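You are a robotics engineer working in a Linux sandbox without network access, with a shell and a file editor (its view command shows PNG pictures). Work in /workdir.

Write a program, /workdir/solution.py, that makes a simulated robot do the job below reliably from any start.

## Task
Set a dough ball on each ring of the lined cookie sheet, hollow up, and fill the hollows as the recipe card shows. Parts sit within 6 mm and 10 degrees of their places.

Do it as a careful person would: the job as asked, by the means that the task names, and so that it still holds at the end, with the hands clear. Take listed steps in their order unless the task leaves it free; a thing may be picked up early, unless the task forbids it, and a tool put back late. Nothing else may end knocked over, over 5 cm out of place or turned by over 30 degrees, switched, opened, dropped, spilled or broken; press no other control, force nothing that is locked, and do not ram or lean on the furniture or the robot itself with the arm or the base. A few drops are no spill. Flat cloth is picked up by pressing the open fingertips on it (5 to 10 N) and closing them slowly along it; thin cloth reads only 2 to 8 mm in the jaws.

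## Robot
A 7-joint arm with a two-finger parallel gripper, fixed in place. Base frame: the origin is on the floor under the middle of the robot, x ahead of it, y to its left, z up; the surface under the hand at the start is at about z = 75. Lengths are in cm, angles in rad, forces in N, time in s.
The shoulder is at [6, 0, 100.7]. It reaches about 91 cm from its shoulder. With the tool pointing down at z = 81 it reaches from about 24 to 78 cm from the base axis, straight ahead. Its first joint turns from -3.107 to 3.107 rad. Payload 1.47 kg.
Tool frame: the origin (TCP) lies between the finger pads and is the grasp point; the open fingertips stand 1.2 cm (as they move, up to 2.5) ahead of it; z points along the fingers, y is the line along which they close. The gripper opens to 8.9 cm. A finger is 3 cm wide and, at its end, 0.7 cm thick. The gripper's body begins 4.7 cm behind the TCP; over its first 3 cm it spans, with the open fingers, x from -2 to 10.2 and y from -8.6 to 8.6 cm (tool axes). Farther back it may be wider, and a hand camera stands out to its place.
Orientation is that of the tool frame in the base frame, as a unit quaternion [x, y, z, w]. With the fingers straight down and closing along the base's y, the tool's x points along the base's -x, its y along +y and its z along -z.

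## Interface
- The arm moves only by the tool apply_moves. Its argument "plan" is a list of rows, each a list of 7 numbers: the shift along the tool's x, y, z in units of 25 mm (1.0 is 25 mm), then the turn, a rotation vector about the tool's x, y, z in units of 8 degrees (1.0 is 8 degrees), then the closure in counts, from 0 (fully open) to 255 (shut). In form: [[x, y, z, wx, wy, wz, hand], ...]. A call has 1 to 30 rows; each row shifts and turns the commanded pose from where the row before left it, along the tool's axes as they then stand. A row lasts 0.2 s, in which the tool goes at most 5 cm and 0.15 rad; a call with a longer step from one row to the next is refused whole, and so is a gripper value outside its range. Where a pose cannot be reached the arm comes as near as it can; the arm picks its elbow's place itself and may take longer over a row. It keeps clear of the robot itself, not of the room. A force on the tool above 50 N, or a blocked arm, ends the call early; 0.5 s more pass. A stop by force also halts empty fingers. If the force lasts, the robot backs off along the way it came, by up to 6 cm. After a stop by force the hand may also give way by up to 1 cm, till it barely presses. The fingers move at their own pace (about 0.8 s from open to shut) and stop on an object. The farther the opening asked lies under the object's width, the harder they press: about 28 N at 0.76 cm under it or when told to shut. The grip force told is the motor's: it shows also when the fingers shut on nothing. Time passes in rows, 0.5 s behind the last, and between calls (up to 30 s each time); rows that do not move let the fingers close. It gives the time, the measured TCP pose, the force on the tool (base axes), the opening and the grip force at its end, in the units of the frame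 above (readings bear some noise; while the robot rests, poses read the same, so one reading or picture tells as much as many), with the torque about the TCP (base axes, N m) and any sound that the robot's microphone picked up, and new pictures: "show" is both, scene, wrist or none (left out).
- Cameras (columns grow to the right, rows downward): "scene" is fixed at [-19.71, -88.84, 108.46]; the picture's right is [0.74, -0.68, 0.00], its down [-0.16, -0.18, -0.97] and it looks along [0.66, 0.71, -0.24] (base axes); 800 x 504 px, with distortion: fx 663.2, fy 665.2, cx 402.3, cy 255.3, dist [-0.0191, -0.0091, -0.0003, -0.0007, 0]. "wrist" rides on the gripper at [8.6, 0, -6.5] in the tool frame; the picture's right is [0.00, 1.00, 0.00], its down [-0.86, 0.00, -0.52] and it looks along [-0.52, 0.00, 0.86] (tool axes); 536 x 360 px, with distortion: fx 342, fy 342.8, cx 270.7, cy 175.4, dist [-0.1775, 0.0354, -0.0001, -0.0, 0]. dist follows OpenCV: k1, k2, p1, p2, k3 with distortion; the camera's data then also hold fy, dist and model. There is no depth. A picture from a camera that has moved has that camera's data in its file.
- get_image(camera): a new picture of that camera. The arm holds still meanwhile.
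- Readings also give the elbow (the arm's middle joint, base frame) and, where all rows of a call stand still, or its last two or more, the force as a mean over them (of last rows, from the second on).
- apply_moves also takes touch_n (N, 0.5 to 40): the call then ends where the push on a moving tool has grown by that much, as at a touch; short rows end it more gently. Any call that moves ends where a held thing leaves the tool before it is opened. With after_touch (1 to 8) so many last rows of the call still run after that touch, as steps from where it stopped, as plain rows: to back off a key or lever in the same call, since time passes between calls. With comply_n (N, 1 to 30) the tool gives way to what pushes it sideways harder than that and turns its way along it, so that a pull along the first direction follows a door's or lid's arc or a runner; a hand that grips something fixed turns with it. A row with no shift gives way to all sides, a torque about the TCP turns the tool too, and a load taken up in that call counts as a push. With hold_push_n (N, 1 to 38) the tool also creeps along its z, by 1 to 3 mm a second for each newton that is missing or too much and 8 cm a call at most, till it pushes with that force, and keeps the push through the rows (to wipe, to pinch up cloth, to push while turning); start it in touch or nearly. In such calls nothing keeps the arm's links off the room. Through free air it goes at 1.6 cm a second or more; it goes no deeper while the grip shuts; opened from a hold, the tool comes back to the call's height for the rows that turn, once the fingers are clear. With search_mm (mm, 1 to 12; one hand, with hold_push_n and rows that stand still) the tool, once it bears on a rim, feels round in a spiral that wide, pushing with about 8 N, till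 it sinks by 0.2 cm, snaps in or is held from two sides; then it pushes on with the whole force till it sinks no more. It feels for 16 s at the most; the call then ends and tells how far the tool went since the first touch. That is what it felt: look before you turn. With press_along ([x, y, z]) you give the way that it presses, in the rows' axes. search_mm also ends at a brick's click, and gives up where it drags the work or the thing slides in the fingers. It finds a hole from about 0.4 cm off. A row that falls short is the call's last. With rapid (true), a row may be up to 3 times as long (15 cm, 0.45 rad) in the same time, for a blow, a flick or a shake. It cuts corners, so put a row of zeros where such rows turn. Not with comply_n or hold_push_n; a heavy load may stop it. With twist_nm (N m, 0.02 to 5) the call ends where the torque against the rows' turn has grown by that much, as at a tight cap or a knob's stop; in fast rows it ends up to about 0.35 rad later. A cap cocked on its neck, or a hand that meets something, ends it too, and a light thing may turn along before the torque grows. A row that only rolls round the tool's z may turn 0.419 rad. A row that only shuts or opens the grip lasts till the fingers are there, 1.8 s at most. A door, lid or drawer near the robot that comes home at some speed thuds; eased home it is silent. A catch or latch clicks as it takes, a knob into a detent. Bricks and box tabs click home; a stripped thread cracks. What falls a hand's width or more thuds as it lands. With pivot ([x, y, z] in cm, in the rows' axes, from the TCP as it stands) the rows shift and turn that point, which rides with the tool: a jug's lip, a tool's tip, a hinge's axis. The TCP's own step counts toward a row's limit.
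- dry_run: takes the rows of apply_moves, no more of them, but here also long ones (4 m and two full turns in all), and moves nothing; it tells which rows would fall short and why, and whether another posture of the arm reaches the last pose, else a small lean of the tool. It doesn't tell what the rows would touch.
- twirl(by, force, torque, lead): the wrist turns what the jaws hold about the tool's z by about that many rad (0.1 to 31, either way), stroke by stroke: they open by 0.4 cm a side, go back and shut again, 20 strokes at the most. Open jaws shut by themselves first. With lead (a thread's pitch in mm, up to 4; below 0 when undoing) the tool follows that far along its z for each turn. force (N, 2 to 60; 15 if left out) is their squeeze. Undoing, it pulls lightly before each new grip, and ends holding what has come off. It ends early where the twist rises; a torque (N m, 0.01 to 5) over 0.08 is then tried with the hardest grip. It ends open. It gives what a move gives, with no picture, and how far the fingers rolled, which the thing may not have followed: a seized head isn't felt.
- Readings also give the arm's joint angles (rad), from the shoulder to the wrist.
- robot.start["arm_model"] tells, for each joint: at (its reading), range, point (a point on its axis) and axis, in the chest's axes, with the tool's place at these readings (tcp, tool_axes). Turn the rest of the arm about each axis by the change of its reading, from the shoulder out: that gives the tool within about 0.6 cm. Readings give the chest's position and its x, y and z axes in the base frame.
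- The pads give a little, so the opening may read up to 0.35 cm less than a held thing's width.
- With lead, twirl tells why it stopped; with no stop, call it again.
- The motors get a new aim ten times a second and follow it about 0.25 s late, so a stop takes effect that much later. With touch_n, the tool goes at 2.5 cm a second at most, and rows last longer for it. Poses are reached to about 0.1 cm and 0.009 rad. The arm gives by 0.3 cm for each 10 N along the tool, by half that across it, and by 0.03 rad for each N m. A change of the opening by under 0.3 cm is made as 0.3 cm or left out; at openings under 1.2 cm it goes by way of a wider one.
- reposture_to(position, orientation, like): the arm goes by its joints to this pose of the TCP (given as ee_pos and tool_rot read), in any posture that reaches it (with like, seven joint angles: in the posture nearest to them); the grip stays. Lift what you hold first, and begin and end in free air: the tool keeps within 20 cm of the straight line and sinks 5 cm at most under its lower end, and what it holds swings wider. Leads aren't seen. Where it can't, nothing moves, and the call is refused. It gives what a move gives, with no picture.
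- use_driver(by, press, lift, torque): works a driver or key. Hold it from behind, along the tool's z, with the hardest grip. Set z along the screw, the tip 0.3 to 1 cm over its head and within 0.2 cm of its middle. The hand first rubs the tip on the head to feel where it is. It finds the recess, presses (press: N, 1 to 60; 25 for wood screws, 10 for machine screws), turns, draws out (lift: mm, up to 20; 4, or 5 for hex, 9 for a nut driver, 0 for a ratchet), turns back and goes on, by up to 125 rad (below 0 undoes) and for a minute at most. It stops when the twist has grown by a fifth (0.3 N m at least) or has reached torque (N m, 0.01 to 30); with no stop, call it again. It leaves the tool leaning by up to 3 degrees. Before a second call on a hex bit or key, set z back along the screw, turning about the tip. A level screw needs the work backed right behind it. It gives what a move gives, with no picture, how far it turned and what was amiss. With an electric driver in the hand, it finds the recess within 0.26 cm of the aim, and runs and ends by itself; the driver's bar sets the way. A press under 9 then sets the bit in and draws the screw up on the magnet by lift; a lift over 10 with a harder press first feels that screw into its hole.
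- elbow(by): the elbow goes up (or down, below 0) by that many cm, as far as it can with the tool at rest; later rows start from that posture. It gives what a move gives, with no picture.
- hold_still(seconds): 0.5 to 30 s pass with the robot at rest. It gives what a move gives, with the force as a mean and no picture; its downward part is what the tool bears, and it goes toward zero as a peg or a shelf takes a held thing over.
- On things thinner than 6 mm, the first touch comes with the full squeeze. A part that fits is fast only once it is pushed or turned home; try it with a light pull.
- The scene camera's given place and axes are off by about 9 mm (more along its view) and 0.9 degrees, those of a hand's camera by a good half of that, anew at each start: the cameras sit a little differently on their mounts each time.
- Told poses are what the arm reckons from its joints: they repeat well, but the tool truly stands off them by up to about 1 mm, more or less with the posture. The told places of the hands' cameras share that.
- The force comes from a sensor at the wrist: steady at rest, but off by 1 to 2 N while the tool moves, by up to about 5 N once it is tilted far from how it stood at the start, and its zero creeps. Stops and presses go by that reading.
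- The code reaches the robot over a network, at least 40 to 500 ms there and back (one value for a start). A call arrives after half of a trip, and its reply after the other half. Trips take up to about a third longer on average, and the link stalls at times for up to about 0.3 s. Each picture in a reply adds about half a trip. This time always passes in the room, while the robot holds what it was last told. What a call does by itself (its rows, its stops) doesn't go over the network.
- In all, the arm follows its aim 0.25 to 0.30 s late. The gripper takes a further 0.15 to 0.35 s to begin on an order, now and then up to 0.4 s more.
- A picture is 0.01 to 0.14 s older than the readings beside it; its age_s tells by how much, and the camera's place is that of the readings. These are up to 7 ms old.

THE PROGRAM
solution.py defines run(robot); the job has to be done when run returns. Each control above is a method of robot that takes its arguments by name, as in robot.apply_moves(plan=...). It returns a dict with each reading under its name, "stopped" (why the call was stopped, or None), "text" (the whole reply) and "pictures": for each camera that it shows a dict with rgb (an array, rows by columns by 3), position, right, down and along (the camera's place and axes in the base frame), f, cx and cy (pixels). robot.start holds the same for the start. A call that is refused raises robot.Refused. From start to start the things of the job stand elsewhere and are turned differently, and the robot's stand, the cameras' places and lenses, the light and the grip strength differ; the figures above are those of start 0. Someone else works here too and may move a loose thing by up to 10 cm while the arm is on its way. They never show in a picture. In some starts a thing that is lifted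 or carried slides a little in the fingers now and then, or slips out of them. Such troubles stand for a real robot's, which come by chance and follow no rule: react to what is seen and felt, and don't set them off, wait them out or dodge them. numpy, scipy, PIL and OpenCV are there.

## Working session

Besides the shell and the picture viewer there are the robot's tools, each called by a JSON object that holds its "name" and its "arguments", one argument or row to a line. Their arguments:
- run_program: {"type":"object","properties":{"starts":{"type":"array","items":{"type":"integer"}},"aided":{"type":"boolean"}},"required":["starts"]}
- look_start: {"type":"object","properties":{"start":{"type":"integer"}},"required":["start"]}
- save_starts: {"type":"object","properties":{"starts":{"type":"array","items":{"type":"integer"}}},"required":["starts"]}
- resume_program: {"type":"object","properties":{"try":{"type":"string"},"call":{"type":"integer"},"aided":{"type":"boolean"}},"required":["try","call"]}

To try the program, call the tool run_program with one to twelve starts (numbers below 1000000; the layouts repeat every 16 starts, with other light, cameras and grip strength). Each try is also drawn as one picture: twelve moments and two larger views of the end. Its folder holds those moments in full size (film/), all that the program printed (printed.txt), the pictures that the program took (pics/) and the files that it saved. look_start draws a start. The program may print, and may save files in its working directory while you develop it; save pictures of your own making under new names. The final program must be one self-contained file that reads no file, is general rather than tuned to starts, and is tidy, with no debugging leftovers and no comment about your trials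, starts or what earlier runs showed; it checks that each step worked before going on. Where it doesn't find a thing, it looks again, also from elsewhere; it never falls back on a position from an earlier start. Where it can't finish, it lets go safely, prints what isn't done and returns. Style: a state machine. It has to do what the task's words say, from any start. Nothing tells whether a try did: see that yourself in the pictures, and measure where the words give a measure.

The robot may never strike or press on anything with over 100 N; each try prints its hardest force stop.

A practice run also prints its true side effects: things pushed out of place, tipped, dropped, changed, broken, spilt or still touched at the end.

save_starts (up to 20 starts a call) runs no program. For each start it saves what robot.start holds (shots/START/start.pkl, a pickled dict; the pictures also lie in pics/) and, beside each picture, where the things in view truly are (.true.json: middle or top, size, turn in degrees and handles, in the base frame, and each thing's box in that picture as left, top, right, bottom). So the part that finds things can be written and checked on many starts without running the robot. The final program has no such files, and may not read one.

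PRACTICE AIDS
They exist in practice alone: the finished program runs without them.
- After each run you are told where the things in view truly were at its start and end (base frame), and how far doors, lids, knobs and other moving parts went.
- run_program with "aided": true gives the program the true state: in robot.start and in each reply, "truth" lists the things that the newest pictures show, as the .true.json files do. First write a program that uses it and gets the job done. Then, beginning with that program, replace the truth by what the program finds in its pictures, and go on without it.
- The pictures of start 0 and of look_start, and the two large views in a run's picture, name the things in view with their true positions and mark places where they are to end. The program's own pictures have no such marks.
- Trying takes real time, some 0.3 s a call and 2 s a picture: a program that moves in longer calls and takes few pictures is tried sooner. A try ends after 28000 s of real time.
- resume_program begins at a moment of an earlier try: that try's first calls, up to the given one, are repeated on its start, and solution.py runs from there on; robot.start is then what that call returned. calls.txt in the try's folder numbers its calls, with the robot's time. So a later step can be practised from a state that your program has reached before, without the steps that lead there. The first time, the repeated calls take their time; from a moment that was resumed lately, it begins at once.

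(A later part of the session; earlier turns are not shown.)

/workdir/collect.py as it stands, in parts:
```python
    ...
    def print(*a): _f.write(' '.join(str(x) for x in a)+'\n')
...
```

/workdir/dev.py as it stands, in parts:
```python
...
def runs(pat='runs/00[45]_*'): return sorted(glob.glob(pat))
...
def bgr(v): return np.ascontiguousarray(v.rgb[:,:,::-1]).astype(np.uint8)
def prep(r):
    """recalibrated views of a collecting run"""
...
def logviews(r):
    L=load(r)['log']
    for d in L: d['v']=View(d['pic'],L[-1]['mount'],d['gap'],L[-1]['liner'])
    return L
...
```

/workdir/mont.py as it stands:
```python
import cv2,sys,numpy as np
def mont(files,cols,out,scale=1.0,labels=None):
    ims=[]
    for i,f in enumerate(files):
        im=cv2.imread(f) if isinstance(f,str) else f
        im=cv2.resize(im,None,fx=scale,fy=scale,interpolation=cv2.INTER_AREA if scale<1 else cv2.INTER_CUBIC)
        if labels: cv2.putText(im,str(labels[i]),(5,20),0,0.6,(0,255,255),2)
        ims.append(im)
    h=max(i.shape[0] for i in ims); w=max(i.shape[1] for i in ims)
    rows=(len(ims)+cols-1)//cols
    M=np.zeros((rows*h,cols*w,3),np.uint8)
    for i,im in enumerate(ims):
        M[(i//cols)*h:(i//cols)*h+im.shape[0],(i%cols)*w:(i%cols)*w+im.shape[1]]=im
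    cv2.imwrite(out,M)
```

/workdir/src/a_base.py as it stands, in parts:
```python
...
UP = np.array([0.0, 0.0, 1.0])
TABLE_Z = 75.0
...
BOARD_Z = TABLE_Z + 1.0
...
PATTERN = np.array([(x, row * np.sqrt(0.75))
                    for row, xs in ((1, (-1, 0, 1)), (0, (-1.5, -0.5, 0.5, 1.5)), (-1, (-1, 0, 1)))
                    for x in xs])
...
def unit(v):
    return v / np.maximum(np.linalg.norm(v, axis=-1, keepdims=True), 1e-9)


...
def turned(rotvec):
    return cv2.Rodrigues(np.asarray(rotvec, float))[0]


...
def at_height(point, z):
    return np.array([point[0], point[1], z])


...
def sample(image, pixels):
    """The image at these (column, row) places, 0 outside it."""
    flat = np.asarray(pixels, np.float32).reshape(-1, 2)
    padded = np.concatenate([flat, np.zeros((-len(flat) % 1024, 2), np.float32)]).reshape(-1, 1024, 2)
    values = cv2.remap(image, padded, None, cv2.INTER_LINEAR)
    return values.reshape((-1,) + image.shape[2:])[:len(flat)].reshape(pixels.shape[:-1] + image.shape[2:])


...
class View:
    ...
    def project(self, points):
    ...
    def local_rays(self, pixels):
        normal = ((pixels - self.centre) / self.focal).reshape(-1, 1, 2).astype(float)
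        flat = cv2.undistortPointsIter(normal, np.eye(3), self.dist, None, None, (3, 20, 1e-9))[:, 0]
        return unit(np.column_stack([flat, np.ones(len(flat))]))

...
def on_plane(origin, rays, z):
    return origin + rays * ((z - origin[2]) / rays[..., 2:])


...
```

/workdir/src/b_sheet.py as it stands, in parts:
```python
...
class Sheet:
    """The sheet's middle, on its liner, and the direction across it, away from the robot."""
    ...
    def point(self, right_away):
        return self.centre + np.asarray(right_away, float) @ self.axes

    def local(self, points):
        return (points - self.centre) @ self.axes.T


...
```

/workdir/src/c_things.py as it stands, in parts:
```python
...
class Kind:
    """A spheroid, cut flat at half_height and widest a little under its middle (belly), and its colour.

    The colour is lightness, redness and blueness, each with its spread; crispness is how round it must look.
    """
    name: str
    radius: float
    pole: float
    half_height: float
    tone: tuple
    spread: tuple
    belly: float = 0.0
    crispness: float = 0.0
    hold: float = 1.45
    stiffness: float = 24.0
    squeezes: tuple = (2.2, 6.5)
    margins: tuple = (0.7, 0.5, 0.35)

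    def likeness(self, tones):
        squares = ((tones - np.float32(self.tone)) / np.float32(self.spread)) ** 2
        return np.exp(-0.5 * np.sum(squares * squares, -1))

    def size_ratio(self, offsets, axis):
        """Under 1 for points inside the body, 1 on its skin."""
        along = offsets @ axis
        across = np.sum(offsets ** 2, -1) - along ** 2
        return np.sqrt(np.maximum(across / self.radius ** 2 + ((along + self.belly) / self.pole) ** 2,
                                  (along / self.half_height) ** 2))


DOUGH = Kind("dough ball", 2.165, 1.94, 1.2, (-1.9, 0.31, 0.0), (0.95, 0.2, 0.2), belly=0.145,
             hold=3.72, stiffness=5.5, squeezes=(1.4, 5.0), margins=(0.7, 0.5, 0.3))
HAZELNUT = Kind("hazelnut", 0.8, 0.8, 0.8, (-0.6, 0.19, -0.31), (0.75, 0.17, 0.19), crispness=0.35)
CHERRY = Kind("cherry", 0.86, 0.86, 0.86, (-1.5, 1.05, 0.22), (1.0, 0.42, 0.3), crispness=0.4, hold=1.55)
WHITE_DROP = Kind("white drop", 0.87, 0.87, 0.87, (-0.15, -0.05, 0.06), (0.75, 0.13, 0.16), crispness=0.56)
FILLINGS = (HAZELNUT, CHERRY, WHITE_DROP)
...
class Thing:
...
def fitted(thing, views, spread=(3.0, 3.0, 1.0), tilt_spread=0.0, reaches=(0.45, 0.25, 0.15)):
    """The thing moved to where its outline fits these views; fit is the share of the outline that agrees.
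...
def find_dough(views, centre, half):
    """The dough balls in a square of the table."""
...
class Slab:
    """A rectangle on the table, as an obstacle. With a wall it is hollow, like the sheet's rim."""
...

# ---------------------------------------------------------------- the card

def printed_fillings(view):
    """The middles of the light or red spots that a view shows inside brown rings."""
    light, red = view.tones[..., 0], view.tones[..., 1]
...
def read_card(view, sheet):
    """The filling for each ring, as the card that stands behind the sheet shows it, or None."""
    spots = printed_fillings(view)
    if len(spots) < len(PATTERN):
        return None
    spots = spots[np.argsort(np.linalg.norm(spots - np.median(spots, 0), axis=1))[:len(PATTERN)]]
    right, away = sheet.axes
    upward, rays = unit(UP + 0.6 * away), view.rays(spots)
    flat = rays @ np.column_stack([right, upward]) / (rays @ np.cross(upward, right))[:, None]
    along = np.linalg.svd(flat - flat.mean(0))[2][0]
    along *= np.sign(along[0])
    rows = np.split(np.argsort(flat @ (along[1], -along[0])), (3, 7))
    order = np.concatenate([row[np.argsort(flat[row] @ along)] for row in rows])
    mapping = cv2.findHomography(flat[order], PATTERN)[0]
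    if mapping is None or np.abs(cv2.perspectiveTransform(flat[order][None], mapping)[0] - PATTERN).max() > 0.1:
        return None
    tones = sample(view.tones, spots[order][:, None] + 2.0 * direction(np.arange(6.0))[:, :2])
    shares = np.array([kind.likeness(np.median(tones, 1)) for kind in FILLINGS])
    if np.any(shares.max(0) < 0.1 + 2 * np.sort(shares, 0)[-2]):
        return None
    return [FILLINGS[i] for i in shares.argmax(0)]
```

View /workdir/runs/007_start3/film.png

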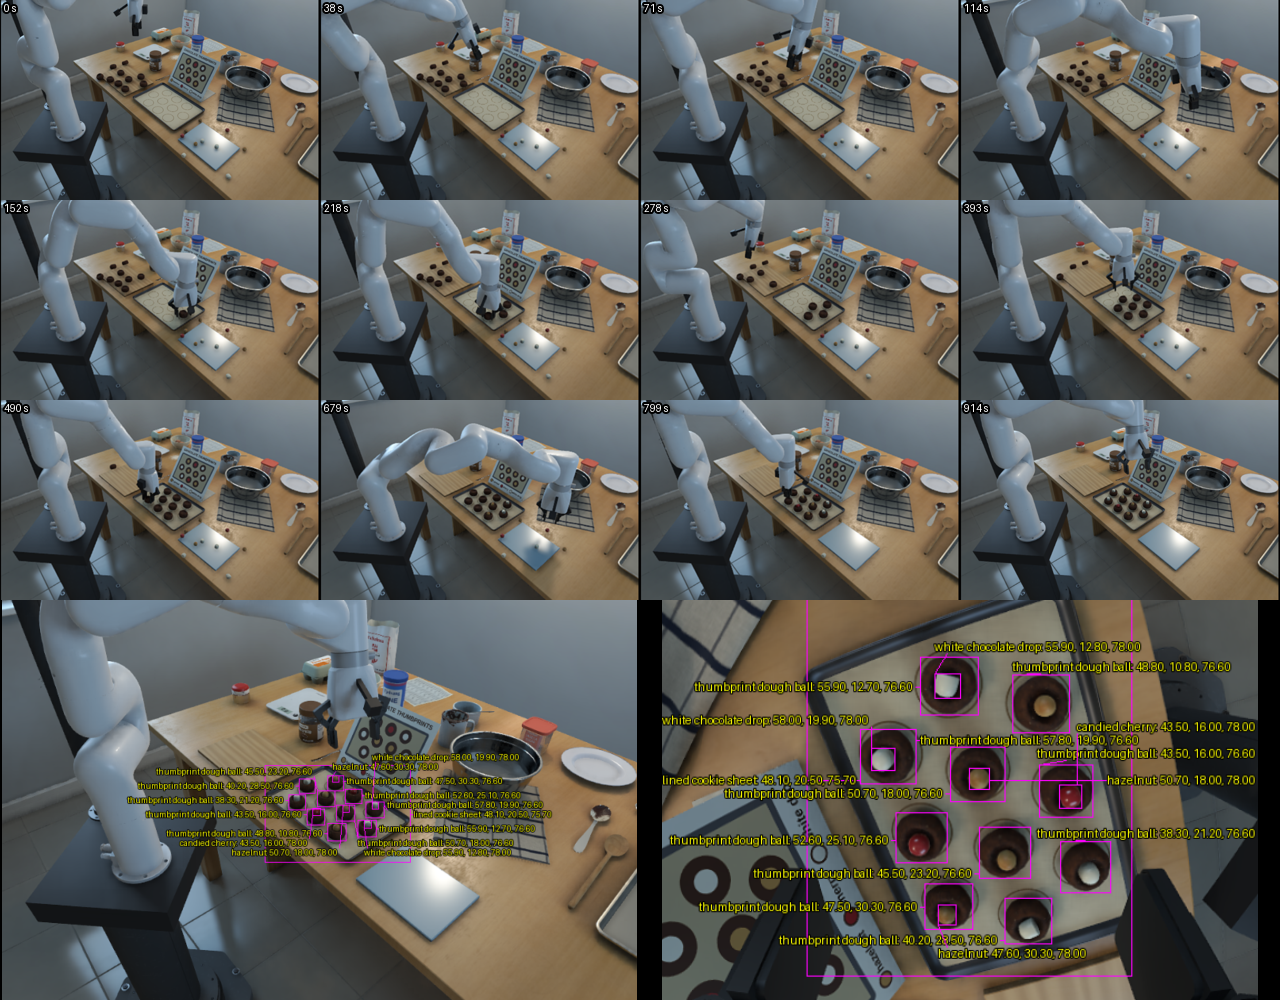

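```bash
cd /workdir && f=runs/007_start2/dbg.txt; (sed -n '/^#7[0-2] t/,/^#75 t/p' $f | head -8; grep -n -A4 '^#16[0-3] t' $f | head -12; grep -A7 -B1 '^#23[5-9] t' $f | head -12;  grep -A7 '^#25[3-6] t=... APP' $f;  grep -A7 '^#27[3-6] t=... APP' $f; grep -A5 '^#29[3-6] t=... APP' $f; grep -A5 '^#3[02][7-9] t=... APP' $f; grep -A6 '^#20[89] t=... APP' runs/007_start4/dbg.txt; grep 'SURVEY' runs/007_start4/dbg.txt | grep -o 'w([^)]*)' | xargs ) | cut -c1-235
```

```text
100:#160 t=334 APPROACH -> GRASP (0.1s) dough ball [14.88 39.69 77.2 ] uv [-36.94 -10.  ] tilt 0 goal [-0.  -6.4] off 37.12 err [-0.02  0.09  0.  ] tilt 0 | swing -5.90 lean 0.00 gap 5.7 offs [0.   0.   1.77] cost 0.00
101-     #161 apply 5 ee [14.89 39.74 82.2 ] F [0.5, 0.0, 0.3] gap 5.73 sq 0.0  
102-     #162 apply 17 ee [14.9  39.77 78.9 ] F [0.9, -0.2, 0.1] gap 5.73 sq 0.1  
103-     #163 apply 1 ee [14.94 39.81 78.97] F [0.9, 0.1, 0.4] gap 3.71 sq 2.1  
104:#163 t=342 GRASP -> CARRY (0.0s) 
105-     #164 apply 6 ee [14.93 39.73 80.08] F [0.6, -0.1, -0.4] gap 3.86 sq 4.0 stopped in row 3: the held thing left the tool; the commanded pose is  
106-#164 t=343 CARRY -> CARRY (0.0s)  | swing -5.90 lean 0.00 gap 5.7 offs [0.   0.   1.77] cost 0.00
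107-     #165 apply 4 ee [14.91 39.74 82.35] F [0.3, -0.4, -0.3] gap 3.82 sq 2.3  
108-     #166 apply 23 ee [43.48 15.98 82.24] F [0.6, -0.3, 0.2] gap 3.82 sq 2.7  
#254 t=533 APPROACH -> GRASP (0.2s) dough ball [11.54 53.88 76.64] uv [-49.36  -2.36] tilt 18 goal [-7.4 -6.4] off 42.15 err [-0.16 -0.02  0.04] tilt 19 | swing -4.46 lean 0.00 gap 5.7 offs [0.   0.   1.92] cost 0.88
     #255 apply 5 ee [11.61 53.82 81.71] F [0.7, -0.5, 0.2] gap 5.69 sq 0.0  
     #256 apply 16 ee [11.53 53.93 78.52] F [0.7, -0.7, 0.1] gap 5.69 sq 0.0  
     #257 apply 1 ee [11.53 53.93 78.57] F [0.7, -0.5, 0.3] gap 3.74 sq 6.4  
     #258 apply 1 ee [11.54 53.93 78.57] F [0.6, -0.8, 0.1] gap 4.6 sq 0.2  
     #259 apply 1 ee [11.56 53.93 78.59] F [0.8, -0.5, 0.4] gap 4.17 sq 0.6  
     #260 apply 1 ee [11.57 53.9  78.56] F [0.7, -0.6, -0.3] gap 5.77 sq 0.0  
     #261 apply 6 ee [11.51 53.85 84.53] F [0.9, -0.8, 0.1] gap 5.77 sq 0.1  
#274 t=575 APPROACH -> GRASP (0.1s) dough ball [11.43 53.99 76.51] uv [-49.51  -2.37] tilt 13 goal [-7.4 -6.4] off 42.31 err [-0.07 -0.01  0.01] tilt 11 | swing -3.50 lean 0.00 gap 5.7 offs [0.   0.   2.07] cost 1.30
     #275 apply 5 ee [11.45 53.97 81.76] F [0.6, -0.8, 0.2] gap 5.77 sq 0.1  
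     #276 apply 16 ee [11.44 54.01 78.61] F [0.7, -0.6, 0.2] gap 5.77 sq 0.0  
     #277 apply 1 ee [11.46 54.   78.63] F [1.0, -0.3, 0.5] gap 3.71 sq 6.9  
     #278 apply 1 ee [11.46 54.   78.65] F [0.7, -0.5, 0.2] gap 4.6 sq 0.0  
     #279 apply 1 ee [11.44 54.01 78.65] F [0.0, -0.2, -0.1] gap 4.13 sq 0.3  
     #280 apply 1 ee [11.45 54.01 78.65] F [0.6, -0.5, -0.1] gap 5.73 sq 0.1  
     #281 apply 6 ee [11.52 53.97 84.55] F [0.8, -0.2, 0.0] gap 5.73 sq 0.0  
#294 t=617 APPROACH -> GRASP (0.1s) dough ball [11.29 54.04 76.21] uv [-49.65  -2.43] tilt 24 goal [-7.4 -6.4] off 42.44 err [-0.11  0.04  0.01] tilt 0 | swing -2.86 lean 0.00 gap 5.7 offs [0.   0.   1.77] cost 0.60
     #295 apply 5 ee [11.25 54.09 81.22] F [0.8, -0.6, -0.2] gap 5.69 sq 0.0  
     #296 apply 17 ee [11.27 54.06 78.17] F [0.8, -0.6, 0.3] gap 5.69 sq 0.3 stopped in row 17: the force on the tool changed by as much as was ask 
     #297 apply 6 ee [11.27 54.03 84.01] F [1.0, -0.4, 0.1] gap 5.69 sq 0.0  
#297 t=626 GRASP -> SEARCH (0.0s) 
#307 t=646 SEARCH -> CHOOSE (1.3s) d(-3.7,-0.0,76.60) d(11.1,-0.0,76.60) d(3.7,0.0,76.60) h(27.0,0.7,76.60) h(21.7,-1.1,76.60) w(26.7,-8.8,76.60) w(35.8,-2.2,76.60) c(42.2,-3.1,75.80) w(38.1,1.9,76.60) w(35.2,-12.9,75.80) c(41.4,2.2,75
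#309 t=651 APPROACH -> GRASP (0.1s) dough ball [11.33 54.11 76.2 ] uv [-49.66  -2.35] tilt 0 goal [-7.4 -6.4] off 42.46 err [-0.07  0.11 -0.  ] tilt 0 | swing -4.94 lean 0.00 gap 5.7 offs [0.   0.   1.77] cost 1.83
     #310 apply 5 ee [11.35 54.14 81.21] F [0.8, -0.2, -0.1] gap 5.69 sq 0.1  
     #311 apply 17 ee [11.36 54.17 78.18] F [0.4, -0.7, 0.7] gap 5.73 sq 0.1 stopped in row 17: the force on the tool changed by as much as was ask 
     #312 apply 6 ee [11.37 54.09 83.97] F [0.8, -0.5, -0.2] gap 5.69 sq 0.0  
#312 t=660 GRASP -> SEARCH (0.0s) 
#323 t=684 SEARCH -> CHOOSE (1.5s) d(-3.7,-0.0,76.60) d(11.1,-0.0,76.60) d(3.7,0.0,76.60) h(27.0,0.7,76.60) h(21.7,-1.1,76.60) w(26.7,-8.8,76.60) w(35.8,-2.2,76.60) c(42.2,-3.1,75.80) w(38.1,1.9,76.60) w(35.2,-12.9,75.80) c(41.4,2.2,75
w(1.5,14.4,76.60) w(26.5,-12.5,76.60) w(23.6,-7.0,76.60) w(21.4,2.9,75.80) w(40.7,-0.8,75.80)
```

```bash
cd /workdir && cat > t3.py <<'E'
exec(open('dev.py').read())
ims=[];lab=[]
for r,ns in (('runs/007_start2',(71,193,237,256,276,293)),('runs/007_start3',(110,)),('runs/007_start1',(238,298,300)),('runs/007_start4',(209,210))):
    L=logviews(r)
    for n in ns:
        d=min([d for d in L if d['tag']=='approach'],key=lambda d:abs(d['n']-n)); im=bgr(d['v']); cv2.drawMarker(im,tuple(d['v'].project(d['info']['thing'][1]).astype(int).tolist()),(0,255,0),0,8)
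        ims.append(im); lab.append('%s %d'%(r[-2:],d['n']))
    T=L[-1]['truth']; print(r,[(t['name'][0],t['tilt']) for t in T])
mont(ims,4,'v/a.png',.8,lab)
E
python t3.py
```

```text
runs/007_start2 [('l', 0), ('t', 0), ('t', 0), ('t', 0), ('t', 0), ('t', 0), ('t', 0), ('t', 0), ('t', 0), ('t', 0), ('t', 0), ('h', 0), ('c', 99), ('w', 0), ('w', 0), ('h', 0)]
runs/007_start3 [('l', 0), ('t', 0), ('t', 0), ('t', 0), ('t', 0), ('t', 0), ('t', 0), ('t', 0), ('t', 0), ('t', 0), ('t', 0), ('h', 0), ('c', 79), ('w', 92), ('w', 0), ('h', 0)]
runs/007_start1 [('l', 0), ('t', 0), ('t', 0), ('t', 0), ('t', 0), ('t', 0), ('t', 0), ('t', 0), ('t', 0), ('t', 0), ('t', 0), ('h', 0), ('c', 0), ('w', 0), ('w', 0), ('h', 0)]
runs/007_start4 [('l', 0), ('t', 0), ('t', 0), ('t', 0), ('t', 0), ('t', 0), ('t', 0), ('t', 0), ('t', 0), ('t', 0), ('t', 0), ('h', 0), ('c', 180), ('w', 92), ('w', 0), ('h', 0)]
```

View /workdir/v/a.png

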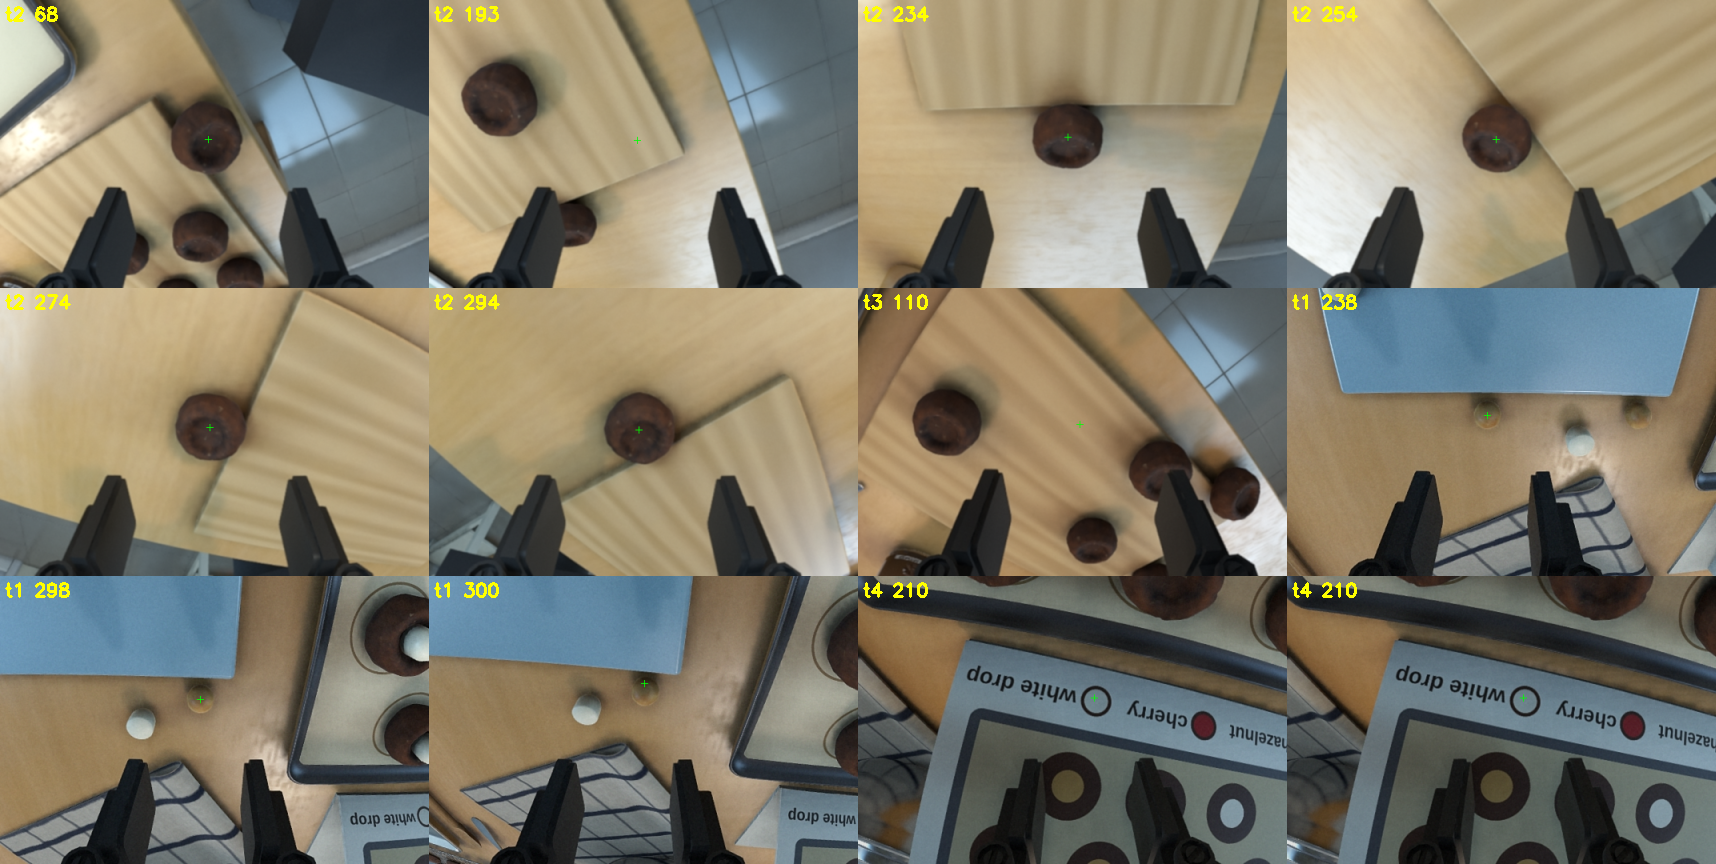

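```bash
cd /workdir && cat > t3.py <<'E'
exec(open('dev.py').read())
import warnings; warnings.simplefilter('ignore')
ims=[]
for r in runs():
    sheet,V,T=prep(r)
    U,N=np.meshgrid(np.arange(-56,-14,.1),np.arange(14,-20,-.1)); P=at_height(sheet.centre,76)+np.stack([U,N],-1)@sheet.axes
    S=[]
    for w in V['dough']:
        px=w.project(P); t=sample(w.tones,px); S.append(np.where(sample(w.free,px)>.99,t[...,1],np.nan))
    M=np.nanmedian(S,0); ims.append(cv2.applyColorMap(np.clip((np.nan_to_num(M,nan=-1))*600,0,255).astype(np.uint8),cv2.COLORMAP_JET))
mont(ims,4,'v/a.png',.8)
for r in runs('runs/007*'):
    L=logviews(r); out=[]
    for d in L:
        if d['tag']!='carry': continue
        name,_,ax=d['info']['thing']; kind=[k for k in (DOUGH,)+FILLINGS if k.name==name][0]; v=d['v']
        off=d['info']['grip'][0]; c=v.tool_point+v.tool_axes@off
        tr=[t for t in d['truth'] if np.linalg.norm(t['centre']-c)<1.5]
        th=fitted(Thing(kind,c),[v],(1,1,.02),0.5*(kind is DOUGH))
        out.append('%s %.2f %s/%s'%(name[0],th.fit,((th.centre-c)@v.tool_axes).round(2)[0],((tr[0]['centre']-c)@v.tool_axes).round(2)[[0,2]] if tr else ''))
    print(r,' | '.join(out))
E
python t3.py
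```

```text
runs/007_start1 d 1.00 -0.18/[-0.05 -0.12] | d 0.96 -0.07/[ 0.02 -0.07] | d 1.00 -0.17/[-0.14 -0.09] | d 0.96 -0.03/[-0.02 -0.01] | d 1.00 -0.07/[-0.01 -0.08] | d 0.92 -0.1/[-0.1  -0.06] | d 0.96 0.01/[ 0.02 -0.01] | d 1.00 -0.07/[-0.11 -0.08] | d 0.96 -0.03/[ 0.03 -0.02] | d 1.00 -0.14/[-0.06 -0.04] | w 0.45 0.26/ | h 0.75 0.12/[ 0.03 -0.13] | w 0.90 0.12/[-0.14 -0.07] | h 0.80 -0.5/ | c 0.85 -0.0/[-0.01 -0.04] | c 1.00 0.12/ | h 0.86 0.14/ | h 0.95 0.02/[-0.12 -0.16] | w 0.50 0.31/[ 0.06 -0.05] | w 0.65 0.18/
runs/007_start2 d 0.96 0.0/[ 0.09 -0.05] | d 0.96 0.06/[0.19 0.  ] | d 1.00 -0.06/[ 0.16 -0.03] | d 0.79 -0.3/[ 0.05 -0.04] | d 0.78 -0.2/[-0.1  -0.07] | d 1.00 -0.2/[-0.05 -0.05] | d 0.87 0.35/[0.09 0.3 ] | d 1.00 -0.11/[ 0.1  -0.09] | d 1.00 -0.05/[ 0.16 -0.11] | d 1.00 -0.11/[ 0.09 -0.04]
runs/007_start3 d 1.00 -0.11/[0. 0.] | d 0.96 -0.02/[0.12 0.02] | d 1.00 -0.11/[-0.05 -0.04] | d 1.00 -0.06/[-0.01  0.03] | d 0.92 -0.06/[-0.02 -0.01] | d 1.00 -0.09/[0.01 0.  ] | d 1.00 -0.08/[ 0.01 -0.07] | d 1.00 -0.04/[ 0.07 -0.07] | d 0.96 -0.18/[-0.14 -0.16] | d 0.92 -0.14/[-0.11 -0.09] | d 0.79 -0.04/[ 0.09 -0.07] | w 0.76 -0.1/[ 0.04 -0.12] | h 1.00 -0.01/ | w 0.55 0.03/[-0.16 -0.09] | h 0.95 0.07/[-0.02 -0.19] | c 0.86 -0.07/[ 0.07 -0.04] | c 0.76 0.01/ | h 1.00 0.06/ | w 0.75 0.24/ | h 0.90 -0.03/[-0.08 -0.25] | w 0.85 -0.12/
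runs/007_start4 d 0.96 -0.05/[ 0.03 -0.05] | d 1.00 -0.12/[ 0.01 -0.08] | d 1.00 -0.09/[-0.05 -0.  ] | d 1.00 -0.17/[-0.02 -0.06] | d 1.00 -0.05/[ 0.07 -0.02] | d 0.95 0.02/[0.01 0.03] | d 1.00 -0.15/[ 0.02 -0.1 ] | d 1.00 -0.14/[-0.09 -0.  ] | d 1.00 -0.11/[-0.08  0.01] | d 1.00 -0.12/[-0.06 -0.02] | d 0.79 -0.13/[-0.09 -0.11] | w 0.60 0.2/ | h 0.85 0.31/ | w 0.35 -0.05/ | h 0.95 0.08/[ 0.   -0.18] | c 0.90 -0.1/ | c 0.86 -0.2/[-0.   -0.01] | h 0.75 -0.03/[-0.03 -0.22] | w 0.70 0.18/[-0.05 -0.06] | h 0.85 0.16/ | w 0.55 0.06/[-0.12 -0.07]
```

View /workdir/v/a.png

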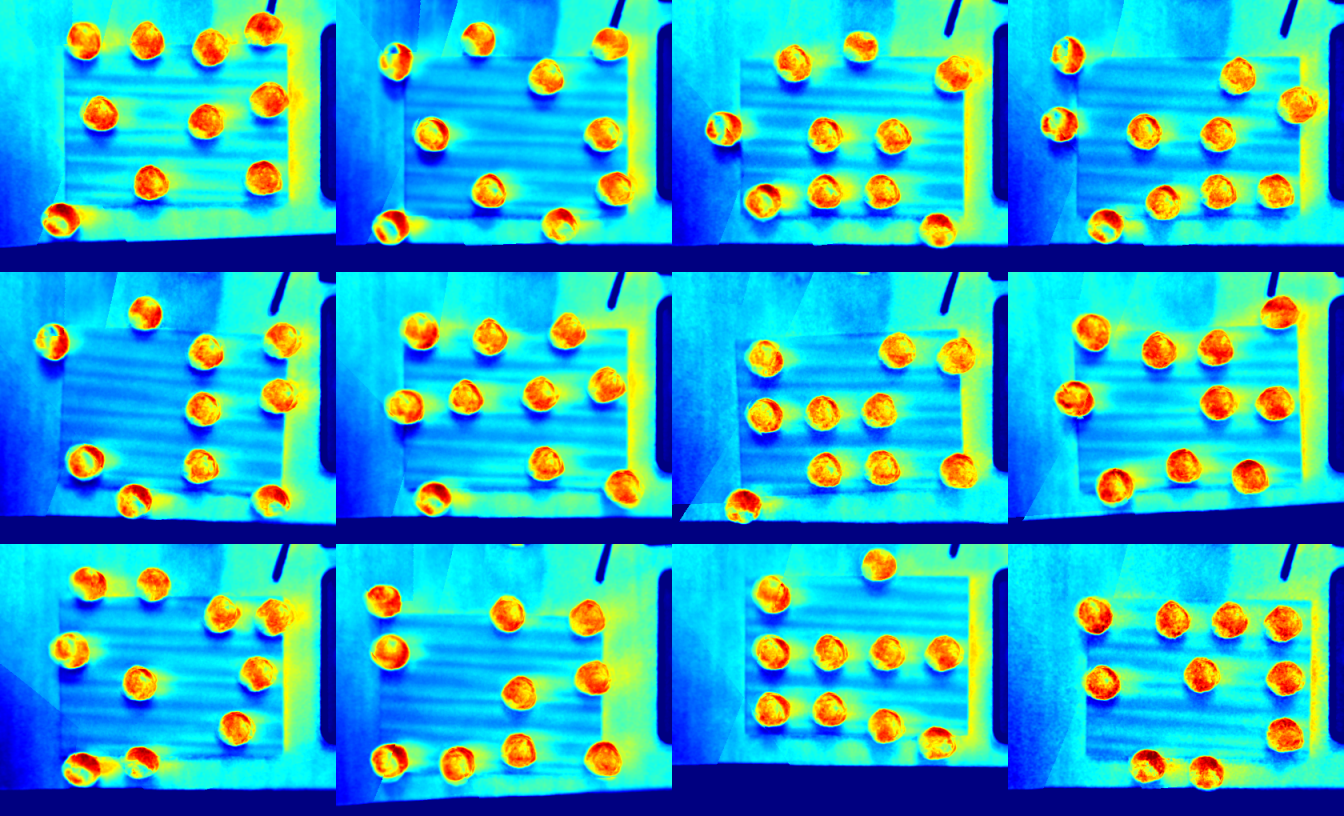

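```bash
cd /workdir && python - <<'E'
s=open('src/c_things.py').read()
s=s.replace('''

# ---------------------------------------------------------------- the card
''','''

def find_board(views, sheet, balls):
    """The board, as the rectangle of its size with the clearest edges near the balls that lie on it, or None."""
    raised = np.array([ball.centre for ball in balls if abs(ball.centre[2] - BOARD_Z - DOUGH.half_height) < 0.2])
    if len(raised) < 3:
        return None
    step, half = 0.2, np.array([14.0, 10.0])
    span, (wide, deep) = np.arange(-26, 26, step), np.round(half / step).astype(int)
    flat = np.stack(np.meshgrid(span, span, indexing="ij"), -1)
    middle, best, most = at_height(raised.mean(0), BOARD_Z), None, 0.0
    for turn in np.radians(np.arange(-16, 16.1, 1.0)):
        axes = Sheet(middle, sheet.facing + turn).axes
        grid = middle + flat @ axes
        edges, seen = np.zeros((2,) + grid.shape[:2]), np.full(grid.shape[:2], 0.5)
        for view in views:
            pixels = view.project(grid)
            free, light = sample(view.free, pixels) > 0.99, sample(view.tones, pixels)[..., 0]
            edges += np.minimum(np.abs(np.gradient(light)), 0.05) * (free & (light > -1.2))
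            seen += free
        ends = ndimage.uniform_filter1d(edges[0] / seen, 2 * deep, axis=1)
        sides = ndimage.uniform_filter1d(edges[1] / seen, 2 * wide, axis=0)
        score = np.roll(ends, wide, 0) + np.roll(ends, -wide, 0) + np.roll(sides, deep, 1) + np.roll(sides, -deep, 1)
        spread = (raised - middle) @ axes.T
        score *= np.all((flat > spread.max(0) - half - 0.4) & (flat < spread.min(0) + half + 0.4), -1)
        if score.max() > most:
            best, most = Slab(grid[np.unravel_index(score.argmax(), score.shape)], axes, half + 0.2, BOARD_Z), score.max()
    return best


# ---------------------------------------------------------------- the card

CARD_PITCH = 5.25

''')
s=s.replace('''    """The filling for each ring, as the card that stands behind the sheet shows it, or None."""''','''    """The filling for each ring, as the card behind the sheet shows it, and the ground the card takes; or None."""''')
s=s.replace('''    return [FILLINGS[i] for i in shares.argmax(0)]
''','''    local = view.local_rays(spots[order])
    _, turn, shift = cv2.solvePnP(np.pad(PATTERN * CARD_PITCH, ((0, 0), (0, 1))), local[:, :2] / local[:, 2:],
                                  np.eye(3), None, flags=cv2.SOLVEPNP_SQPNP)
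    across, slope, _ = (view.axes @ turned(turn)).T
    foot = on_plane(view.place + view.axes @ shift[:, 0], slope, TABLE_Z)
    axes = np.array([unit(at_height(across, 0)), unit(np.cross(UP, across))])
    return [FILLINGS[i] for i in shares.argmax(0)], Slab(foot + 6 * axes[1], axes, np.array([13.0, 6.0]), TABLE_Z + 20)
''')
old=s[s.index("    hold: float = 1.45"):s.index("    def likeness")]
s=s.replace(old,'''    closings: tuple = (1.52, 1.42, 1.32, 1.22)
    squeeze: float = 2.6
    margins: tuple = (0.7, 0.5, 0.35)

    @property
    def hold(self):
        return self.closings[1]

''')
s=s.replace("hold=3.72, stiffness=5.5, squeezes=(1.4, 5.0), margins","closings=(3.95, 3.82, 3.69, 3.55, 3.4, 3.25), squeeze=2.0, margins")
s=s.replace(", hold=1.55)",",\n              closings=(1.62, 1.52, 1.42, 1.32, 1.22))")
open('src/c_things.py','w').write(s)
E
cat > t3.py <<'E'
exec(open('dev.py').read())
ims=[]
def draw(im,v,sl,z):
    c=at_height(sl.centre,z); P=[c+(sl.half*s)@sl.axes for s in ((1,1),(1,-1),(-1,-1),(-1,1),(1,1))]
    for a,b in zip(P,P[1:]): cv2.polylines(im,[v.project(np.linspace(a,b,20)).round().astype(np.int32)],False,(0,255,0),1)
for r in runs():
    sheet,V,T=prep(r); B=find_dough(V['dough'],sheet.point((-33,-2)),24); t=time.time(); b=find_board(V['dough'],sheet,B)
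    im=bgr(V['dough'][0]); draw(im,V['dough'][0],b,76); ims.append(im[30:330,60:480])
    c=read_card(V['card'][0],sheet)
    print(r[-3:],round(time.time()-t,1),sheet.local(b.centre).round(1),c and (sheet.local(c[1].centre-6*c[1].axes[1]).round(1),np.degrees(np.arcsin(c[1].axes[0]@sheet.axes[1])).round(1)))
    if r[-2:] in ('t8','20','22','28'):
        im=bgr(V['card'][0]); draw(im,V['card'][0],c[1],75); ims.insert(0,im[:300,60:480])
mont(ims,4,'v/a.png',.9)
E
python t3.py
```

```text
rt0 0.6 [-34.   -1.4] None
rt8 0.5 [-33.5  -2.9] (array([-2.2, 15.7]), np.float64(-0.0))
t18 0.5 [-33.4  -2.5] (array([-2.4, 15.5]), np.float64(-0.1))
t19 0.5 [-33.4  -3. ] (array([-2.3, 15.5]), np.float64(-0.2))
t20 0.5 [-34.3  -3.2] (array([-2.6, 14.4]), np.float64(-1.6))
t21 0.5 [-33.6  -3.9] (array([-2.5, 15.5]), np.float64(-0.1))
t22 0.5 [-33.8  -3.5] (array([-2.6, 14.5]), np.float64(0.0))
t23 0.5 [-33.5  -3.6] None
t25 0.5 [-34.7  -3.1] (array([-2.4, 15.5]), np.float64(-0.2))
t26 0.5 [-36.7  -4.8] None
t28 0.5 [-32.9   0.2] (array([ 0.6, 16. ]), np.float64(2.9))
t29 0.5 [-32.2  -2.5] (array([-1.9, 15.2]), np.float64(-1.6))
```

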